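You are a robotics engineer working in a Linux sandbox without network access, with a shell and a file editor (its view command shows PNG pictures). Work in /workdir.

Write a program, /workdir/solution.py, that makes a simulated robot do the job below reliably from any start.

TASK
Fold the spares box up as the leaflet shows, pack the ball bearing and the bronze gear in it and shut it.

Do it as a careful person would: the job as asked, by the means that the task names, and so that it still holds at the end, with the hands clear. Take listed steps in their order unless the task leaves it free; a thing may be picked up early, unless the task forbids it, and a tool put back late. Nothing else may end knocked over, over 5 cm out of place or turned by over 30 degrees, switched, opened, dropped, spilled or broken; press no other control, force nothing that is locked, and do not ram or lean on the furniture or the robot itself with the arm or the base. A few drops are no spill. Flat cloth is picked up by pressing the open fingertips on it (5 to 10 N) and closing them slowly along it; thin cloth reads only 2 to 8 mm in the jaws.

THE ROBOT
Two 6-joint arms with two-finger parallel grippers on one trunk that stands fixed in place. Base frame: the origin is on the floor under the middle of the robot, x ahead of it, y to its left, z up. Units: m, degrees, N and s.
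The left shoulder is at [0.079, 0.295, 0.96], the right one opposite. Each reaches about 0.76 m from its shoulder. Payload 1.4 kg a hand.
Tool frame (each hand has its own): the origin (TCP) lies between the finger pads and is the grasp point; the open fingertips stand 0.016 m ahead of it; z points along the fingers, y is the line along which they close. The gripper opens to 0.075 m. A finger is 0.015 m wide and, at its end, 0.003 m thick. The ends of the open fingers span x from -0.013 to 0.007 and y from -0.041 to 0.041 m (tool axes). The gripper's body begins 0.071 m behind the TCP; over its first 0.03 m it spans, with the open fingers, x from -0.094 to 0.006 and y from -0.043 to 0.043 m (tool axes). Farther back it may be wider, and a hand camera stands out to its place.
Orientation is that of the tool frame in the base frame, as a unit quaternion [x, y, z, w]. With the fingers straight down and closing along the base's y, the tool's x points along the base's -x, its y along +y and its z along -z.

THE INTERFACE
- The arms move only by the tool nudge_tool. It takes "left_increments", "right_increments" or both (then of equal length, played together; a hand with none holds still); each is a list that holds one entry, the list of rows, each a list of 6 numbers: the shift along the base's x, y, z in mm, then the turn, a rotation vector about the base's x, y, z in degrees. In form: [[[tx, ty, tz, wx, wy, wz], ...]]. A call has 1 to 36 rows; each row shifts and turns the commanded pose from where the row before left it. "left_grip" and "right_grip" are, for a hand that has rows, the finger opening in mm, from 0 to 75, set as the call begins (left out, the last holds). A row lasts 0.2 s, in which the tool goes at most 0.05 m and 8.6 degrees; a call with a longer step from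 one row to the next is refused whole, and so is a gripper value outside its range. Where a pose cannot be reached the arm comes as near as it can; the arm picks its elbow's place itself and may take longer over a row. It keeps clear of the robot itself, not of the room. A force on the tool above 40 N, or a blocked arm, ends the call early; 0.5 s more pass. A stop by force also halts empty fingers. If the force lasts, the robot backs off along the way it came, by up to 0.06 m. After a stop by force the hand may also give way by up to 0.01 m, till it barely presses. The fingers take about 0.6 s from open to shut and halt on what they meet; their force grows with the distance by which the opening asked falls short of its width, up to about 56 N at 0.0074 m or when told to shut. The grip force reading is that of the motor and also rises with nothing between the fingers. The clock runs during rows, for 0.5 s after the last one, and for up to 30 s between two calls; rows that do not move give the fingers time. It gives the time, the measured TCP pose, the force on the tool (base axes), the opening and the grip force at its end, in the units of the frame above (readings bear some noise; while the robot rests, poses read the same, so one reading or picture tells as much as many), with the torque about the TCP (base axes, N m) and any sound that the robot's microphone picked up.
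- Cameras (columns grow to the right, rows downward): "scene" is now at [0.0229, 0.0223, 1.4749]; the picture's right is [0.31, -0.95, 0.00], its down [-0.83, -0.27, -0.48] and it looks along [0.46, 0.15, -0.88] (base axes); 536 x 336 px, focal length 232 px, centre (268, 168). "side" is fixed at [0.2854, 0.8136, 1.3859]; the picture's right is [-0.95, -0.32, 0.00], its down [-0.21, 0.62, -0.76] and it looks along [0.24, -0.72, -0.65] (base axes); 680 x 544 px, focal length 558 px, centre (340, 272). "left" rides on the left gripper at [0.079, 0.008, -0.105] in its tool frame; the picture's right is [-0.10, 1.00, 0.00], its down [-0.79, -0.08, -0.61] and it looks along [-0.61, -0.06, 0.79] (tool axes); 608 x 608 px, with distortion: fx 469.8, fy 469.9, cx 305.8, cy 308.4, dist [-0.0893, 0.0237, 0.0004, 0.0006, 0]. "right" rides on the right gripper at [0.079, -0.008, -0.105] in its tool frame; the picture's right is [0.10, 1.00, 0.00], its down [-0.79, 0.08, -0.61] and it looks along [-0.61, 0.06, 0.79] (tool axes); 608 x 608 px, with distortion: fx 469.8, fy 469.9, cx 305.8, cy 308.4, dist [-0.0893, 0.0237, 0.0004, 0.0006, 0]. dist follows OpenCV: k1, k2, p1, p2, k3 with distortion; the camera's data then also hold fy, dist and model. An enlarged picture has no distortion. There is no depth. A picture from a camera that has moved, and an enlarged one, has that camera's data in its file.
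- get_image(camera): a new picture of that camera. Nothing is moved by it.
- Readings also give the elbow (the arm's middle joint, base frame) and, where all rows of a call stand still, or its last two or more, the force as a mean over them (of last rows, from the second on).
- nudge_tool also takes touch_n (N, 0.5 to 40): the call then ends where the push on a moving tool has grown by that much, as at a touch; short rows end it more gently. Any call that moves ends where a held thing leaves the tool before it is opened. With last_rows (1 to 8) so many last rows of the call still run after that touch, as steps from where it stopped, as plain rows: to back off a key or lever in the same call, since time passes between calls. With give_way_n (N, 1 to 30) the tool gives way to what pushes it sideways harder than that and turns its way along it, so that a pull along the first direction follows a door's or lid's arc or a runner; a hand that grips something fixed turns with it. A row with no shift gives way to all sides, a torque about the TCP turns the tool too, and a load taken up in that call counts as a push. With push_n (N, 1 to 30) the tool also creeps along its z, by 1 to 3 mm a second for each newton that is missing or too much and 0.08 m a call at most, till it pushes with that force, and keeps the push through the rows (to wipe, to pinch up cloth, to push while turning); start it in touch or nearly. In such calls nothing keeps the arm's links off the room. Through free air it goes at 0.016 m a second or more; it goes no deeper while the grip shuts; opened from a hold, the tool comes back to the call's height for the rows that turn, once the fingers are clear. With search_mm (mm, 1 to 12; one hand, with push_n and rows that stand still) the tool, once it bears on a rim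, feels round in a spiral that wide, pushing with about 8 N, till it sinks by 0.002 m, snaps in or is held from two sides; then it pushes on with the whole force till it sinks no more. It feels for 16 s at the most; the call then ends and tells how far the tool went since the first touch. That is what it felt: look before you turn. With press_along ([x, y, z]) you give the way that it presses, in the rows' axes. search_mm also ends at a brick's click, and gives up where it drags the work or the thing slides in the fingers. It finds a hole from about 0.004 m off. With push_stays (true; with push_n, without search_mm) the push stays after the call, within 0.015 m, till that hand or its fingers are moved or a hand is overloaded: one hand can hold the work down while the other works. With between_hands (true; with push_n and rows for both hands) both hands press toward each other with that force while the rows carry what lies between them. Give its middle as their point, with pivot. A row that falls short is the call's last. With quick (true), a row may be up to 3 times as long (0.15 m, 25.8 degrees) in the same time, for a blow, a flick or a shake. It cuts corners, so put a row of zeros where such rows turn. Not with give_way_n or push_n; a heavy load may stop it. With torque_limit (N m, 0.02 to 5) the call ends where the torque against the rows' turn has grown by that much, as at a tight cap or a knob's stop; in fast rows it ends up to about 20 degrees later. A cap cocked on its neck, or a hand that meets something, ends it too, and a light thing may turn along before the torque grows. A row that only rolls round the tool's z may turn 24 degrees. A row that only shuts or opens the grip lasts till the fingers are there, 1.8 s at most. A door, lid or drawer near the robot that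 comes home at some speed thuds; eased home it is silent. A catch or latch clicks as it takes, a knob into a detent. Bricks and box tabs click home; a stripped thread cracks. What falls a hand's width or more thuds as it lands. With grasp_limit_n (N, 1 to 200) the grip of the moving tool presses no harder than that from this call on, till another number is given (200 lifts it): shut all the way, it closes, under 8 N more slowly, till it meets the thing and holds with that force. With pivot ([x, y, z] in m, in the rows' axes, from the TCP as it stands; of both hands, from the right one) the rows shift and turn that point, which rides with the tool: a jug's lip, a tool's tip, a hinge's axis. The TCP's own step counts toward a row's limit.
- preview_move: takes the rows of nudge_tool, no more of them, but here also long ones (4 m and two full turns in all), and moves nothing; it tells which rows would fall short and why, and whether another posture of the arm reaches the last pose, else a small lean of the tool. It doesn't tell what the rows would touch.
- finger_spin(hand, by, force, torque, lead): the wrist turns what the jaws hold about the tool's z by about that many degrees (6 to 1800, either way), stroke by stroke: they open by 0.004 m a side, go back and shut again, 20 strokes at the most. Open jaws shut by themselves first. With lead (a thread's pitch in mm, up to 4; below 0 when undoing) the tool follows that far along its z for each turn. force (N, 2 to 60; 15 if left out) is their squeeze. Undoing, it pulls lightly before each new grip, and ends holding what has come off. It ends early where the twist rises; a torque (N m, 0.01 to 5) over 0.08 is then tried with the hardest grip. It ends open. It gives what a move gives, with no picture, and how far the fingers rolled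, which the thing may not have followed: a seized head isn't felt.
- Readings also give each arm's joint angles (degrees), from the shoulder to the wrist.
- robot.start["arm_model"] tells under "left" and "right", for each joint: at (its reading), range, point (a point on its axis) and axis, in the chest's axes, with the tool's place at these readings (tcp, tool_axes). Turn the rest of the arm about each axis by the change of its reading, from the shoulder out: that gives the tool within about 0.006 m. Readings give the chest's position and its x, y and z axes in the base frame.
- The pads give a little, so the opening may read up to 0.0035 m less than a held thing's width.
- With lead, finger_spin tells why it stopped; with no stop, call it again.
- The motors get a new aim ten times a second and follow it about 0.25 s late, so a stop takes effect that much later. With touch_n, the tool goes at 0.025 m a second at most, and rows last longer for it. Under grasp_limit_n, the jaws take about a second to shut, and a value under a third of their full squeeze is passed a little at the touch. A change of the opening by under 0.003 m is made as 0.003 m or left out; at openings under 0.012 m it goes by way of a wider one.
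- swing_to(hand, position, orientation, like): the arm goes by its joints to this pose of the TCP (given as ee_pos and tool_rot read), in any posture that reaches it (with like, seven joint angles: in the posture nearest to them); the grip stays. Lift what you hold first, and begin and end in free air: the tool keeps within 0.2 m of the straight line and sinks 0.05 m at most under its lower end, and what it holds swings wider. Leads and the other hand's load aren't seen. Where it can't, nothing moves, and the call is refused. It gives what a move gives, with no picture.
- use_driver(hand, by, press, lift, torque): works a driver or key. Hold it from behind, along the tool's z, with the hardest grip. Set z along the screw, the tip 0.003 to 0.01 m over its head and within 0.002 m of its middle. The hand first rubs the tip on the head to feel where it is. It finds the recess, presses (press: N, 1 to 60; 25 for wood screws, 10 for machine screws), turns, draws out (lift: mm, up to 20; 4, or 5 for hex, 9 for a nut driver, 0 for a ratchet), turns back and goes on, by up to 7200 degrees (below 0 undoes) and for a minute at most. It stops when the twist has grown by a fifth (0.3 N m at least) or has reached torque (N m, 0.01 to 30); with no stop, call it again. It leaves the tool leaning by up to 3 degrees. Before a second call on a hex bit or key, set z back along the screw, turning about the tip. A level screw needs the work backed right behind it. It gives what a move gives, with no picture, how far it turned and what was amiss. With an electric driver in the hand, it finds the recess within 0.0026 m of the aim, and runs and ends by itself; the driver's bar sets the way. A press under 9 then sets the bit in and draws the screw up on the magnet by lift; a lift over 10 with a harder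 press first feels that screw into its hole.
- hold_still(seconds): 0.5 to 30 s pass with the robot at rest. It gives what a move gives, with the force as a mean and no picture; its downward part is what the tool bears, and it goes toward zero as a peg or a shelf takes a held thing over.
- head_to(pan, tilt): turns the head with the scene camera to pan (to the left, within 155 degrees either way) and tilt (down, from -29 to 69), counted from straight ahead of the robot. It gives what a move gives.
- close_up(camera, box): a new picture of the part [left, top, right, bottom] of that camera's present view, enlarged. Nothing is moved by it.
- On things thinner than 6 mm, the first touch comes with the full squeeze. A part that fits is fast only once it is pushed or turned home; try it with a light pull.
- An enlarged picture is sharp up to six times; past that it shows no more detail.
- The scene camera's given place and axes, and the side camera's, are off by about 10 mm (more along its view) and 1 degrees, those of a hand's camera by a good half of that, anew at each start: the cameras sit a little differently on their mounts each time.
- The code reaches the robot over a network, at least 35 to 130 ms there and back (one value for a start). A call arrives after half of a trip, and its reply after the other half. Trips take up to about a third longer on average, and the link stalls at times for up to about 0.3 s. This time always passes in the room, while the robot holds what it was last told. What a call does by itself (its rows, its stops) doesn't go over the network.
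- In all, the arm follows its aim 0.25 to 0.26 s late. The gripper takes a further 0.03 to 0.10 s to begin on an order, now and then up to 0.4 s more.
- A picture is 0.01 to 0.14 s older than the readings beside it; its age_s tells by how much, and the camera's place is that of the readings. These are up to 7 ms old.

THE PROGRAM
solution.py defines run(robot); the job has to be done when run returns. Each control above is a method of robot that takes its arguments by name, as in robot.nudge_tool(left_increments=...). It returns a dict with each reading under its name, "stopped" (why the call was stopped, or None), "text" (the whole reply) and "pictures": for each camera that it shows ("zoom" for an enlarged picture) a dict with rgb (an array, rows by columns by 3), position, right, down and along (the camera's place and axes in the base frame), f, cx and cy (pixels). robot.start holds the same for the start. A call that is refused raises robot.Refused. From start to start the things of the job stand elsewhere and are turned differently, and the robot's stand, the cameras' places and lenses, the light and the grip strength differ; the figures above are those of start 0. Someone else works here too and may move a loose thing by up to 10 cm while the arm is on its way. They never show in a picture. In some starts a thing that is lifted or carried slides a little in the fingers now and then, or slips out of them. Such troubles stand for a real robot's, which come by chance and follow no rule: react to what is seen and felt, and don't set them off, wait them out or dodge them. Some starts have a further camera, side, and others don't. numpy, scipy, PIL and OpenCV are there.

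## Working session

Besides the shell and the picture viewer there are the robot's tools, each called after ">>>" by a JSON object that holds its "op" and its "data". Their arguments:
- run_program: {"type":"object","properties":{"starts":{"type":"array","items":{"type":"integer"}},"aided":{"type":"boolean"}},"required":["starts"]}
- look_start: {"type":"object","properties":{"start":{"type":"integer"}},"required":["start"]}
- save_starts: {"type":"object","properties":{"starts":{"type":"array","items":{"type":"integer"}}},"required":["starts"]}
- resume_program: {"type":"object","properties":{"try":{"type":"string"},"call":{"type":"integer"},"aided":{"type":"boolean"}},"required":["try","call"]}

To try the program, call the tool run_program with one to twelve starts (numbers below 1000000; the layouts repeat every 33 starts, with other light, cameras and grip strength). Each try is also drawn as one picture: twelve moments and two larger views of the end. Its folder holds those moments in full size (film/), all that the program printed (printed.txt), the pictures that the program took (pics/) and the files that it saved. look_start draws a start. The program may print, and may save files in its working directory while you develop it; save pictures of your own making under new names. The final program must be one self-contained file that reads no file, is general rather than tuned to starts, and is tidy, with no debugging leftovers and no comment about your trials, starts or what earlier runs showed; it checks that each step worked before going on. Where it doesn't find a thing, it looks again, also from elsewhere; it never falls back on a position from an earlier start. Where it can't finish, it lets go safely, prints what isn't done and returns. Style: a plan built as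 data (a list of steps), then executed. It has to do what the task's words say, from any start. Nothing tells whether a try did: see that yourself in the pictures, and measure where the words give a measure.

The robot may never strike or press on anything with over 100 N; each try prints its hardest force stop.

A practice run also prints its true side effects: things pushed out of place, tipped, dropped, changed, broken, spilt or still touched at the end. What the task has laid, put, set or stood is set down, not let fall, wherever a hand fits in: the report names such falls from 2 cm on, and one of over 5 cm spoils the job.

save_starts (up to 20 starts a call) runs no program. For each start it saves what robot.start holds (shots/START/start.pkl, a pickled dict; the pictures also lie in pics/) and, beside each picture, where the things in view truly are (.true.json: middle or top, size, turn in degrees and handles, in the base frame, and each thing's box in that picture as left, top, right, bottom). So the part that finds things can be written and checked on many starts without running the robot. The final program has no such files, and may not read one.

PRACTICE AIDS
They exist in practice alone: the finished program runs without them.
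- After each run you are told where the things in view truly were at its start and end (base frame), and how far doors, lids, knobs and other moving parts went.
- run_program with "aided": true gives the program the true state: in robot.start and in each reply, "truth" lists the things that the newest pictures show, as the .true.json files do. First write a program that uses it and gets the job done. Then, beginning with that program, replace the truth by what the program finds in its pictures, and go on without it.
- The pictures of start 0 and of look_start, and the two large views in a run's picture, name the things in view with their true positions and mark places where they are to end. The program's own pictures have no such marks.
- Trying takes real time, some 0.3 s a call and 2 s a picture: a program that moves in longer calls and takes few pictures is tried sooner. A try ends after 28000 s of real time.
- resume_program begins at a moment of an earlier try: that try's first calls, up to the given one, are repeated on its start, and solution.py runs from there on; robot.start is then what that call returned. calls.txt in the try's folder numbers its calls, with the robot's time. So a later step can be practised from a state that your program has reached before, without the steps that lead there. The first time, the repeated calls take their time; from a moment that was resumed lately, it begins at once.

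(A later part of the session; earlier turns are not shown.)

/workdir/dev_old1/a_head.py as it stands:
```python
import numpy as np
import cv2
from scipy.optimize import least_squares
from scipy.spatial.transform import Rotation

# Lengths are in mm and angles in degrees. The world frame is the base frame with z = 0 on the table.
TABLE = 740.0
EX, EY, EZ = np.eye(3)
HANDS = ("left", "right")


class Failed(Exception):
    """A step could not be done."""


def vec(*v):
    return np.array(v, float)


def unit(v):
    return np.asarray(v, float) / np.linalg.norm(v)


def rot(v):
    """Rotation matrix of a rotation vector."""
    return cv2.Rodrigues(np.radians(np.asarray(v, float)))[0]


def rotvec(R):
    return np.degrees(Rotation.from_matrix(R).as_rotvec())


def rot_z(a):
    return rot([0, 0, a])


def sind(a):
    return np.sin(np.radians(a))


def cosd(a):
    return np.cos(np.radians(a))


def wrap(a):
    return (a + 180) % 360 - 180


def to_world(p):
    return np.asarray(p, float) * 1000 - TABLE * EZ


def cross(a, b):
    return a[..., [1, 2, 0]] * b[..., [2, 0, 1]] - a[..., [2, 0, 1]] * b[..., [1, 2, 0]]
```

```bash
cd /workdir; ls; cat env.sh; wc -l dev/*.py
```

```text
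L
M
__pycache__
an1.py
an10.py
an11.py
an12.py
an13.py
an14.py
an15.py
an16.py
an17.py
an18.py
an2.py
an20.py
an21.py
an22.py
an23.py
an3.py
an4.py
an5.py
an6.py
an7.py
an8.py
an9.py
calib.pkl
dev
dev_old1
env.sh
mk.sh
mont.py
off.py
pics
plot.py
runs
shots
solution.py
spheres.pkl
start0
top.py
LIB="dev/a_head.py dev/b_arm.py dev/c_view.py dev/d_rig.py dev/e_box.py dev/f_plan.py dev/g_ops.py dev/x_dbg.py"
   78 dev/a_head.py
  211 dev/b_arm.py
   71 dev/base.py
  126 dev/c_view.py
  165 dev/d_rig.py
   17 dev/e1.py
   11 dev/e2.py
   16 dev/e3.py
   19 dev/e4.py
   12 dev/e5.py
   15 dev/e6.py
   22 dev/e7.py
   95 dev/e_box.py
   16 dev/f1.py
   17 dev/f2.py
   27 dev/f3.py
   20 dev/f4.py
   24 dev/f5.py
   40 dev/f6.py
   14 dev/f7.py
   28 dev/f8.py
  109 dev/f_plan.py
   27 dev/g1.py
   12 dev/g2.py
   25 dev/g3.py
   26 dev/g4.py
   13 dev/g5.py
  192 dev/g_ops.py
   57 dev/vis0.py
  122 dev/x_dbg.py
 1627 total
```

```bash
cd /workdir; cat dev/a_head.py dev/b_arm.py
```

```text
import numpy as np
import cv2
from scipy.optimize import least_squares
from scipy.spatial.transform import Rotation

# Lengths are in mm and angles in degrees. The world frame is the base frame with z = 0 on the table.
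TABLE = 740.0
EX, EY, EZ = np.eye(3)
HANDS = ("left", "right")


class Failed(Exception):
    """A step could not be done."""


def vec(*v):
    return np.array(v, float)


def vecs(*parts):
    """Vectors from their parts, which may be arrays."""
    return np.stack(np.broadcast_arrays(*parts), -1).astype(float)


def norm(v):
    return np.sqrt(dot(v, v))


def unit(v):
    return v / norm(v)[..., None]


def dot(a, b):
    return (a * b).sum(-1)


def turned(R, v):
    return (R @ v[..., None])[..., 0]


def inverse(R):
    return np.swapaxes(R, -1, -2)


def rot(v):
    """Rotation matrices of rotation vectors."""
    v = np.radians(v)
    return Rotation.from_rotvec(v.reshape(-1, 3)).as_matrix().reshape(*v.shape, 3)


def rotvec(R):
    return np.degrees(Rotation.from_matrix(R.reshape(-1, 3, 3)).as_rotvec()).reshape(R.shape[:-1])


def rot_z(a):
    return rot(vecs(0, 0, a))


def sind(a):
    return np.sin(np.radians(a))


def cosd(a):
    return np.cos(np.radians(a))


def wrap(a):
    return (a + 180) % 360 - 180


def to_world(p):
    return np.asarray(p, float) * 1000 - TABLE * EZ


def cross(a, b):
    return a[..., [1, 2, 0]] * b[..., [2, 0, 1]] - a[..., [2, 0, 1]] * b[..., [1, 2, 0]]


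# ---------------------------------------------------------------- arms

JOINTS = [0, 1, 3, 4, 5, 6]
TIP = vec(0, 0, 16)                    # middle of the fingertips, in the tool frame
WRIST = vec(-44, 0, -182.3)            # where the last two joints' axes meet, from the fingertips
WRIST_LINK = 74.0
SENSE = {"left": vec(-1, 1, 1, 1, 1, -1), "right": vec(1, 1, 1, 1, -1, 1)}
MASSES = vec(0, 1.3, 1.0, 0.45, 0.4, 0.7)
# Balls (x, y, z, radius) that stand for the hand's body and camera in the tool's axes, and for the wrist in its own.
BODY_BALLS = np.array([(x, way * y, z, r) for way in (-1, 1) for x, y, z, r in
                       ((-95, 24, -83, 10), (0, 26, -78, 8), (-74, 40, -106, 8), (-20, 40, -106, 8))]
                      + [(-20, 0, -50, 12), (-44, 0, -105, 36), (-44, 0, -160, 28), (87, 0, -137, 14), (44, 0, -132, 9)], float)
WRIST_BALLS = np.array([(-8, 0, -8, 30), (25, 0, 0, 29), (73, 0, 3, 31), (68, 0, -23, 32), (4, 0, -65, 49)], float)
FOREARM_BALLS = np.array([(55, 26), (148, 27), (225, 45)], float)
RADII = np.r_[BODY_BALLS[:, 3], WRIST_BALLS[:, 3], FOREARM_BALLS[:, 1]]
STIFFNESS = vec(80, 80, 80, 10, 10, 10) * np.pi / 180 * 1000     # N mm per degree
SAG = vec(0, -0.15, -0.2, -0.05, -0.05, -0.08)                    # middle of the band in which friction holds a joint
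FRICTION = vec(0.58, 0.48, 0.45, 0.8, 0.93, 0.8)                  # half its width, which grows with the joint's load
FRICTION_PER_LOAD = vec(0, 0.115, 0.1, 0, 0, 0)
PLAY = vec(0.16, 0.04, 0, 0.05, 0.1, 0.12)                        # how far a link trails its motor
# Error model: joint offsets, joint flex under weight, shift and tilt of the shoulder, shift and tilt of the camera.
ERROR_MEAN = np.r_[[0] * 6, 0, 0, 0.1, 0.6, 1.0, 0.5, 0, 0, 0, 0, -1.2, 0, [0] * 6]
ERROR_SIGMA = np.r_[1, 1, 1, 1.5, 2, 2, 0.01, 0.1, 0.2, 0.4, 0.4, 0.5, 12, 12, 6, 0.4, 0.4, 1.5, 5, 5, 5, 0.7, 0.7, 0.7]


class Arm:
    """Kinematics of one arm, the errors of its readings, and the state of its command."""

    def __init__(self, start, side):
        model = start["arm_model"][side]
        chest = to_world(start["chest position"])
        self.side = side
        self.q0 = np.array(model["at"])[JOINTS]
        self.limits = np.array(model["range"])[JOINTS]
        self.points = np.array(model["point"])[JOINTS] * 1000 + chest
        self.axes = unit(np.array(model["axis"])[JOINTS])
        self.R0 = Rotation.from_matrix(np.array(model["tool_axes"]).T).as_matrix()
        self.tip0 = np.array(model["tcp"]) * 1000 + chest + self.R0 @ TIP
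        view = View(start["pictures"][side])
        self.camera = self.R0.T @ (view.p - to_world(start[side + "_ee_pos"])) - TIP, self.R0.T @ view.R
        self.error = ERROR_MEAN.copy()
        self.sightings = []
        self.tips_seen = None
        self.sag = SAG.copy()
        self.slack = np.zeros(6)
        self.q = self.q0.copy()
        self.read(start)
        self.command = self.q.copy()
        self.wanted = self.q.copy()
        self.offset = np.zeros(6)
        self.trim = np.zeros(6)
        self.goal = None

    def read(self, reply):
        R = Rotation.from_quat(reply[self.side + "_tool_rot"]).as_matrix()
        self.q = self.invert(self.chain, to_world(reply[self.side + "_ee_pos"]) + R @ TIP, R)[0] - PLAY * self.slack
        self.gap = reply[self.side + "_finger_gap"] * 1000
        self.force = np.array(reply[self.side + "_wrist_force"])

    def chain(self, q):
        """Fingertip place, tool axes, joint axes and joint places for the joint angles q."""
        turns = rot(self.axes * (q - self.q0)[..., None])
        R, t = np.eye(3), np.zeros(3)
        axes, points = np.empty((2, *q.shape, 3))
        for i in range(6):
            axes[..., i, :], points[..., i, :] = R @ self.axes[i], R @ self.points[i] + t
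            R = R @ turns[..., i, :, :]
            t = points[..., i, :] - R @ self.points[i]
        return R @ self.tip0 + t, R @ self.R0, axes, points

    def weight_torque(self, q):
        p, R, axes, points = self.chain(q)
        centres = (points + np.roll(points, -1, -2)) / 2
        centres[..., 4, :], centres[..., 5, :] = points[..., 5, :], p + R @ [-35, 0, -100]
        beyond = np.triu(np.ones((6, 6))) * MASSES
        return dot(cross(beyond @ centres - beyond.sum(1)[:, None] * points, -0.00981 * EZ), axes)

    def true_chain(self, q, error=None, torque=None):
        """As chain, but where the arm truly is when it reads q."""
        e = self.error if error is None else error
        torque = self.weight_torque(q) if torque is None else torque
        p, R, axes, points = self.chain(q + e[:6] + e[6:12] * torque)
        tilt, foot = rot(e[15:18]), self.points[0]
        return ((p - foot) @ tilt.T + foot + e[12:15], tilt @ R, axes @ tilt.T,
                (points - foot) @ tilt.T + foot + e[12:15])

    def pose(self):
        return self.true_chain(self.q)[:2]

    def plane_angles(self, p, R):
        """Joint angles in closed form, but for their zeros. Places in the arm's plane are complex: up + i out."""
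        shoulder = self.points[1] - self.points[0]
        upper, fore = norm(np.diff(self.points[1:4], axis=0))
        wrist, fingers = p + R @ WRIST - self.points[0], R[..., 2]
        out = unit(wrist * [1, 1, 0])
        across = cross(EZ, out)
        pitch = np.arctan2(-dot(fingers, out), -fingers[..., 2]) + np.pi
        span = (wrist[..., 2] - shoulder[2] + 1j * (dot(wrist, out) - norm(shoulder[:2]))
                - WRIST_LINK * np.exp(1j * pitch))
        bend = np.arccos(np.clip((abs(span) ** 2 - upper ** 2 - fore ** 2) / (2 * upper * fore), -1, 1))
        lift = np.angle(span) - np.angle(upper + fore * np.exp(1j * bend))
        pin = cross(across, fingers)
        return np.degrees(vecs(np.arctan2(out[..., 1], out[..., 0]), lift, bend, pitch - lift - bend,
                               np.arcsin(dot(fingers, across)), np.arctan2(-dot(pin, R[..., 1]), dot(pin, R[..., 0]))))

    def invert(self, chain, p, R, rounds=4):
        zeros = self.q0 - SENSE[self.side] * self.plane_angles(self.tip0, self.R0)
        aim_p, aim_R = p, R
        for _ in range(rounds):
            q = zeros + SENSE[self.side] * self.plane_angles(aim_p, aim_R)
            pq, Rq = chain(q)[:2]
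            aim_p, aim_R = aim_p + p - pq, R @ inverse(Rq) @ aim_R
        return q, norm(p - pq)

    def margin(self, q):
        """How far a posture is from the joints' limits and from the stretched arm."""
        return np.minimum(np.minimum(q - self.limits[:, 0], self.limits[:, 1] - q).min(-1), q[..., 2] - 22)

    def solve(self, p, R, rounds=4):
        """Joint readings at which the hand truly has this pose."""
        return self.invert(self.true_chain, p, R, rounds)[0]

    def yielding(self, q, load):
        """How far the joints give way under a load (force, torque)."""
        p, _, axes, points = self.chain(q)
        return (dot(cross(axes, p[..., None, :] - points), load[..., None, :3])
                + dot(axes, load[..., None, 3:])) / STIFFNESS

    def lag(self, q, load):
        """How far the command lies from the tool's centre under a load."""
        (p0, R0), (p1, R1) = self.chain(q)[:2], self.chain(q + self.yielding(q, load))[:2]
        return norm(p1 - p0 - (R1 - R0) @ TIP)

    def balls(self, q):
        """Centres of the balls that stand for the hand's body, its camera, the wrist and the forearm."""
        p, R, _, points = self.chain(q)
        wrist, bend, elbow = p + R @ WRIST, points[..., 3, :], points[..., 2, :]
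        across, link = unit(cross(EZ, wrist - self.points[0])), unit(wrist - bend)
        return np.concatenate([p[..., None, :] + BODY_BALLS[:, :3] @ inverse(R),
                               wrist[..., None, :] + WRIST_BALLS[:, :3] @ np.stack([cross(link, across), across, link], -2),
                               bend[..., None, :] + FOREARM_BALLS[:, :1] * unit(elbow - bend)[..., None, :]], -2)

    def mount(self, error=None):
        e = self.error if error is None else error
        return self.camera[0] + e[18:21], rot(e[21:24]) @ self.camera[1]

    def camera_pose(self, q, error=None, torque=None):
        p, R = self.true_chain(q, error, torque)[:2]
        offset, turn = self.mount(error)
        return p + R @ offset, R @ turn

    def joints_of(self, view):
        """The joint readings that belong to a picture of this arm's camera."""
        R = view.R @ self.camera[1].T
        return self.invert(self.chain, view.p - R @ self.camera[0], R)[0] - PLAY * self.slack

    def calibrate(self):
        """Fit the error model to the camera poses and fingertips seen so far."""
        torques = [self.weight_torque(q) for q, *_ in self.sightings]
        lever = self.camera[1].T @ -self.camera[0]

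        def misses(e):
            out = [(e - ERROR_MEAN) / ERROR_SIGMA]
            for (q, p, R, weight), torque in zip(self.sightings, torques):
                pc, Rc = self.camera_pose(q, e, torque)
                out.append(weight @ np.r_[R.T @ (pc + Rc @ lever - p) - lever, rotvec(R.T @ Rc)])
            if self.tips_seen is not None:
                view, corners, pixels = self.tips_seen
                offset, turn = self.mount(e)
                out.append((view.pixels((corners - offset) @ turn) - pixels).ravel() / 0.6)
            return np.concatenate(out)

        self.error = least_squares(misses, self.error, x_scale=ERROR_SIGMA, loss="soft_l1", f_scale=2.5, max_nfev=8).x

    def friction(self, q):
        return FRICTION + FRICTION_PER_LOAD * np.abs(self.weight_torque(q))

    def aim(self, q, load):
        """The command that brings the joints on to q through their friction and exerts a load (force, torque)."""
        step = q - self.wanted
        share = 1 - np.exp(-np.abs(step) / (0.08 if load[2] > -8 else 0.3))
        self.offset += (self.sag + np.sign(step) * self.friction(q) - self.offset) * share
        self.slack += (np.sign(step) - self.slack) * share
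        self.wanted = q
        return q + self.offset + self.trim + self.yielding(q, load)

    def learn_sag(self):
        """After a free move: learn from how far the moving joints stayed behind their command."""
        self.offset = self.command - self.q
        surprise = self.offset - self.sag - np.sign(self.slack) * self.friction(self.q)
        self.sag += 0.12 * np.clip(surprise, -0.5, 0.5) * (np.abs(self.slack) > 0.95)
        self.wanted = self.q.copy()

    def correct(self, q):
        """The command that takes up the last small way to q."""
        p, _, axes, points = self.chain(q)
        step = q - self.q
        way = np.sign(step) * (np.linalg.norm(cross(axes, p - points), axis=1) * np.radians(np.abs(step)) > 0.35)
        edge = self.sag + way * (self.friction(q) - 0.08)
        self.offset = self.command - self.q
        self.offset = np.where((edge - self.offset) * way > 0, edge, self.offset)
        self.slack = np.where(way != 0, way, self.slack)
        self.wanted = q
        return self.q + step * np.abs(way) + self.offset

    def row_to(self, command):
        (p0, R0), (p1, R1) = self.chain(self.command)[:2], self.chain(command)[:2]
        self.command = command
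        return np.r_[p1 - R1 @ TIP - p0 + R0 @ TIP, rotvec(R1 @ R0.T)]
```

```bash
cd /workdir; cat dev/d_rig.py dev/e_box.py
```

```text
# ---------------------------------------------------------------- motion

NO_LOAD = np.zeros(6)
EASE = vec(0.35, 0.1, 0.02, 0)         # what is left of a move's last step after each of its closing rows


def push(force, offset=np.zeros(3)):
    """The load of a force that acts at this offset from the middle of the fingertips."""
    force, offset = np.broadcast_arrays(force, offset)
    return np.concatenate([force, cross(offset, force)], -1)


def hand_axes(fingers, x):
    """Tool axes with the fingers along one direction and the camera's side toward another."""
    z = unit(fingers)
    x = unit(x - z * dot(z, x)[..., None])
    return np.stack(np.broadcast_arrays(x, cross(z, x), z), -1)


def down(heading, lean=(0, 0, 0)):
    """Fingers down, their broad back toward this heading; lean is the angle and way by which the wrist leans over."""
    return rot(np.cross(EZ, lean)) @ rot_z(heading) @ np.diag([-1.0, 1, -1])


class Rig:
    """Moves the hands along true poses, and takes pictures."""

    def __init__(self, robot):
        self.robot = robot
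        self.arms = {side: Arm(robot.start, side) for side in HANDS}
        self.scene = View(robot.start["pictures"]["scene"])
        self.heard = []

    def send(self, commands, grips=None, **options):
        """Play joint commands, given for each hand as lists of equal length."""
        rows = {side: [] for side in commands}
        for step in zip(*commands.values()):
            starts = [self.arms[side].command for side in commands]
            whole = np.array([self.arms[side].row_to(q) for side, q in zip(commands, step)])
            parts = int(max(np.linalg.norm(whole[:, :3], axis=1).max() / 45, np.linalg.norm(whole[:, 3:], axis=1).max() / 8)) + 1
            for side, q0, q1 in zip(commands, starts, step):
                self.arms[side].command = q0
                rows[side] += [self.arms[side].row_to(q0 + (q1 - q0) * (i + 1) / parts).tolist() for i in range(parts)]
        for first in range(0, len(rows[side]), 36):
            call = {side + "_increments": [part[first:first + 36]] for side, part in rows.items()}
            call.update({side + "_grip": float(gap) for side, gap in (grips or {}).items()})
            reply = self.robot.nudge_tool(**call, **options)
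            self.note(reply)
            for side in commands:
                arm = self.arms[side]; (pc, Rc), (pm, Rm) = arm.chain(arm.command)[:2], arm.chain(arm.q)[:2]
                if DEBUG and norm(pc - pm) > 40: log('      lag', self.robot.n, side, pc - Rc @ TIP - pm + Rm @ TIP, '%.0f mm %.1f deg' % (norm(pc - Rc @ TIP - pm + Rm @ TIP), norm(rotvec(Rc @ Rm.T))), arm.command - arm.q, arm.force, len(rows[side]))
            short = [line for line in reply["text"].split("\n") if "out of reach" in line]
            if reply["stopped"] or short:
                for side in commands:
                    arm = self.arms[side]
                    arm.command, arm.wanted, arm.offset, arm.goal = arm.q.copy(), arm.q.copy(), np.zeros(6), None
                raise Failed("a move was stopped: " + str(reply["stopped"] or short[0]))

    def note(self, reply):
        for arm in self.arms.values():
            arm.read(reply)
        self.reply = reply

    def move(self, paths, speed=150, grips=None, rest=0, **options):
        """Lead hands through waypoints (place, axes[, force]) together, at this speed in mm/s."""
        commands = {side: [] for side in paths}
        now = {side: self.arms[side].goal or (*self.arms[side].pose(), NO_LOAD) for side in paths}
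        steps = {side: [] for side in paths}
        legs = list(zip(*paths.values()))
        for ways in legs:
            last = ways is legs[-1]
            ways = {side: (*way, NO_LOAD)[:3] for side, way in zip(paths, ways)}
            turns = {side: rotvec(ways[side][1] @ now[side][1].T) for side in paths}
            count = 1 + int(max(max(np.linalg.norm(ways[side][0] - now[side][0]) / (0.2 * speed),
                                    np.linalg.norm(turns[side]) / 7,
                                    np.linalg.norm((ways[side][2] - now[side][2])[:3]) / 4) for side in paths))
            for side in paths:
                (p0, R0, f0), (p1, _, f1) = now[side], ways[side]
                for t in np.r_[np.arange(1, count), count - (EASE if last else EASE[-1:])] / count:
                    q = self.arms[side].solve(p0 + t * (p1 - p0), rot(t * turns[side]) @ R0)
                    if self.arms[side].margin(q) < 1.5:
                        raise Failed(f"the {side} hand cannot reach {np.round(p1)} {np.round(q)}")
                    steps[side].append((q, f0 + t * (f1 - f0)))
            now = ways
        for side in paths:
            arm = self.arms[side]
            commands[side] = [arm.aim(q, force) for q, force in steps[side]]
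            commands[side] += commands[side][-1:] * rest
            arm.goal = now[side]
        self.send(commands, grips, **options)

    def settle(self, *sides, within=1.2):
        """Correct hands that are in free air till they read at their goals."""
        for side in sides:
            self.arms[side].learn_sag()
        for _ in range(6):
            commands = {}
            for side in sides:
                arm = self.arms[side]
                if np.linalg.norm(arm.pose()[0] - arm.goal[0]) > within:
                    q0, q1 = arm.command, arm.correct(arm.solve(*arm.goal[:2]))
                    commands[side] = [q0 + (q1 - q0) * t for t in (0.75, 0.93, 1)]
            if not commands:
                break
            self.send(commands)
        for side in sides:
            arm = self.arms[side]
            arm.wanted, arm.offset = arm.q.copy(), arm.command - arm.q

    def go(self, side, *ways, speed=150, grip=None, within=None, rest=0, **options):
        self.move({side: list(ways)}, speed, None if grip is None else {side: grip}, rest, **options)
        if within:
            self.settle(side, within=within)

    def follow(self, side, ways, speed=60, most=8, **options):
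        """Lead a hand against a resistance, pushing harder where it stays behind, by up to about this many newtons."""
        arm = self.arms[side]
        for way in ways:
            self.go(side, way, speed=speed, **options)
            arm.trim = arm.trim + 0.8 * (arm.wanted - arm.q)
            arm.trim *= min(1, 5 * most / norm(arm.chain(arm.q + arm.trim)[0] - arm.chain(arm.q)[0]))

    def travel(self, goals, grips=None):
        """Take hands through free air to these postures, all joints turning evenly."""
        starts = {side: self.arms[side].wanted for side in goals}
        count = 3 + int(max(np.abs(goals[side] - starts[side]).max() for side in goals) / 6)
        commands = {}
        for side, q in goals.items():
            arm = self.arms[side]
            arm.trim, arm.goal = np.zeros(6), (*arm.true_chain(q)[:2], NO_LOAD)
            commands[side] = [arm.aim(starts[side] + t * (q - starts[side]), NO_LOAD)
                              for t in np.r_[np.arange(1, count), count - EASE] / count]
        self.send(commands, grips)

    def grip(self, side, gap, rows=3, **options):
        self.send({side: [self.arms[side].command] * rows}, {side: gap}, **options)

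    def hand_view(self, side):
        """A picture of a hand's camera, placed where the camera truly is."""
        arm = self.arms[side]
        view = View(self.robot.get_image(camera=side)["pictures"][side])
        view.q = arm.joints_of(view)
        view.p, view.R = arm.camera_pose(view.q)
        return view

    def sight(self, side, view, points, ways):
        """Learn the arm's errors from a picture of a known outline."""
        arm = self.arms[side]
        spread = locate_camera(view, points, ways, arm.camera[1].T @ -arm.camera[0])
        if spread is None:
            return False
        spread = 4 * spread + np.diag([0.7 ** 2] * 3 + [0.2 ** 2] * 3)
        arm.sightings.append((view.q, view.p, view.R, np.linalg.cholesky(np.linalg.inv(spread)).T))
        return True

    def sight_fingertips(self, side, views):
        arm = self.arms[side]
        corners = np.array([[6, way * (arm.gap / 2 + 1.4), 0] for way in (-1, 1)])
        offset, turn = arm.mount()
        pixels = find_fingertips(views, views[0].pixels((corners - offset) @ turn))
        if pixels is not None:
            arm.tips_seen = views[0], corners, pixels
        return pixels is not None


# ---------------------------------------------------------------- the box

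def mirrored(half):
    return half + [(-x, y) for x, y in half[::-1]]


# Panels of the flat blank: parent, a point on the crease, the direction away from the crease, and the outline.
PANELS = {
    "base": (None, (0, 0), (1, 0), mirrored([(76.4, -76.5), (76.4, 76.6)])),
    "front wall": ("base", (0, -76.5), (0, -1), mirrored([(78, -76.5), (78, -121.6)])),
    "wall top": ("front wall", (0, -121.6), (0, -1), mirrored([(73.5, -121.6), (73.5, -128.3)])),
    "inner wall": ("wall top", (0, -128.3), (0, -1), mirrored(
        [(73.2, -128.3), (70.6, -170.2), (60, -170.2), (57, -173.2), (27, -173.2), (24, -170.2)])),
    "back wall": ("base", (0, 76.6), (0, 1), mirrored([(76, 76.6), (76, 121.6)])),
    "lid": ("back wall", (0, 121.6), (0, 1), mirrored([(72, 121.6), (72, 264.5)])),
    "lid flap": ("lid", (0, 264.5), (0, 1), mirrored([(66, 264.5), (55.1, 299)])),
}
for hand, way in (("right", 1), ("left", -1)):
    for name, parent, crease, out, shape in (
            ("side", "base", (76.4, 0), (1, 0), [(76.4, -73.2), (121.3, -73.2), (121.3, 73.2), (76.4, 73.2)]),
            ("front ear", hand + " side", (99.6, -73.2), (0, -1),
             [(79.9, -73.2), (79.9, -130.8), (109.5, -130.8), (119.3, -111), (119.3, -73.2)]),
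            ("back ear", hand + " side", (99.6, 73.2), (0, 1),
             [(79.9, 73.2), (79.9, 124.9), (109.3, 124.9), (119.3, 104.9), (119.3, 73.2)]),
            ("lid wing", "lid", (72, 192), (1, 0),
             [(72, 127.6), (81.1, 130.1), (90.1, 137.8), (99.2, 150.4), (108.4, 168), (108.4, 242.7), (72, 256.2)])):
        PANELS[hand + " " + name] = (parent, (way * crease[0], crease[1]), (way * out[0], out[1]),
                                     [(way * x, y) for x, y in shape])


class Box:
    """Where the box lies, and how far each crease is folded."""

    def __init__(self, centre, yaw, angles=None):
        self.centre, self.yaw = vec(centre[0], centre[1], 0), yaw
        self.angles = {name: 0.0 for name in PANELS} | (angles or {})

    def folded(self, angles):
        return Box(self.centre, self.yaw, self.angles | angles)

    def frame(self, name):
        """R, t that take a panel's points from the flat blank to the world."""
        parent, crease, out, _ = PANELS[name]
        if parent is None:
            return rot_z(self.yaw), self.centre
        R, t = self.frame(parent)
        turn, pivot = rot(self.angles[name] * vec(out[1], -out[0], 0)), vec(*crease, CARD / 2)
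        return R @ turn, t + R @ (pivot - turn @ pivot)

    def at(self, name, *p):
        R, t = self.frame(name)
        return R @ vec(*p) + t

    def crease(self, name):
        """Origin and axes of a crease: away from it in the parent's plane, along it, and out of the parent's inner face."""
        parent, crease, out, _ = PANELS[name]
        R, t = self.frame(parent)
        return R @ vec(*crease, CARD / 2) + t, R @ np.array([[out[0], -out[1], 0], [out[1], out[0], 0], [0, 0, 1.0]])

    def panel(self, name):
        """Origin and axes of a panel: away from its crease, along it, and out of its inner face."""
        origin, axes = self.crease(name)
        return origin, axes @ rot(-self.angles[name] * EY)

    def raised_points(self, names):
        """Points all over those of these panels that stand off the table."""
        points = [np.zeros((0, 3))]
        for name in names:
            R, t = self.frame(name)
            points.append(SURFACES[name] @ R.T + t)
        points = np.concatenate(points)
        return points[points[:, 2] > 2 * CARD]


def surface_points(outline, step=9):
    corners = np.array(outline, float)
    rim = [a + t * (b - a) for a, b in zip(corners, np.roll(corners, -1, 0))
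           for t in np.linspace(0, 1, 1 + int(norm(b - a) / 6), endpoint=False)]
    low, high = corners.min(0), corners.max(0)
    inner = [(x, y) for x in np.arange(low[0] + step, high[0], 1.5 * step) for y in np.arange(low[1] + step, high[1], 1.5 * step)
             if cv2.pointPolygonTest(corners.astype(np.float32), (x, y), True) > 4]
    return np.array([(x, y, CARD / 2) for x, y in rim + inner])


def extent(name):
    """A panel's length from its crease, and its two ends along the crease."""
    _, crease, out, outline = PANELS[name]
    corners = np.array(outline) - crease
    along = corners @ [-out[1], out[0]]
    return (corners @ out).max(), along.min(), along.max()


SURFACES = {name: surface_points(panel[3]) for name, panel in PANELS.items()}
```

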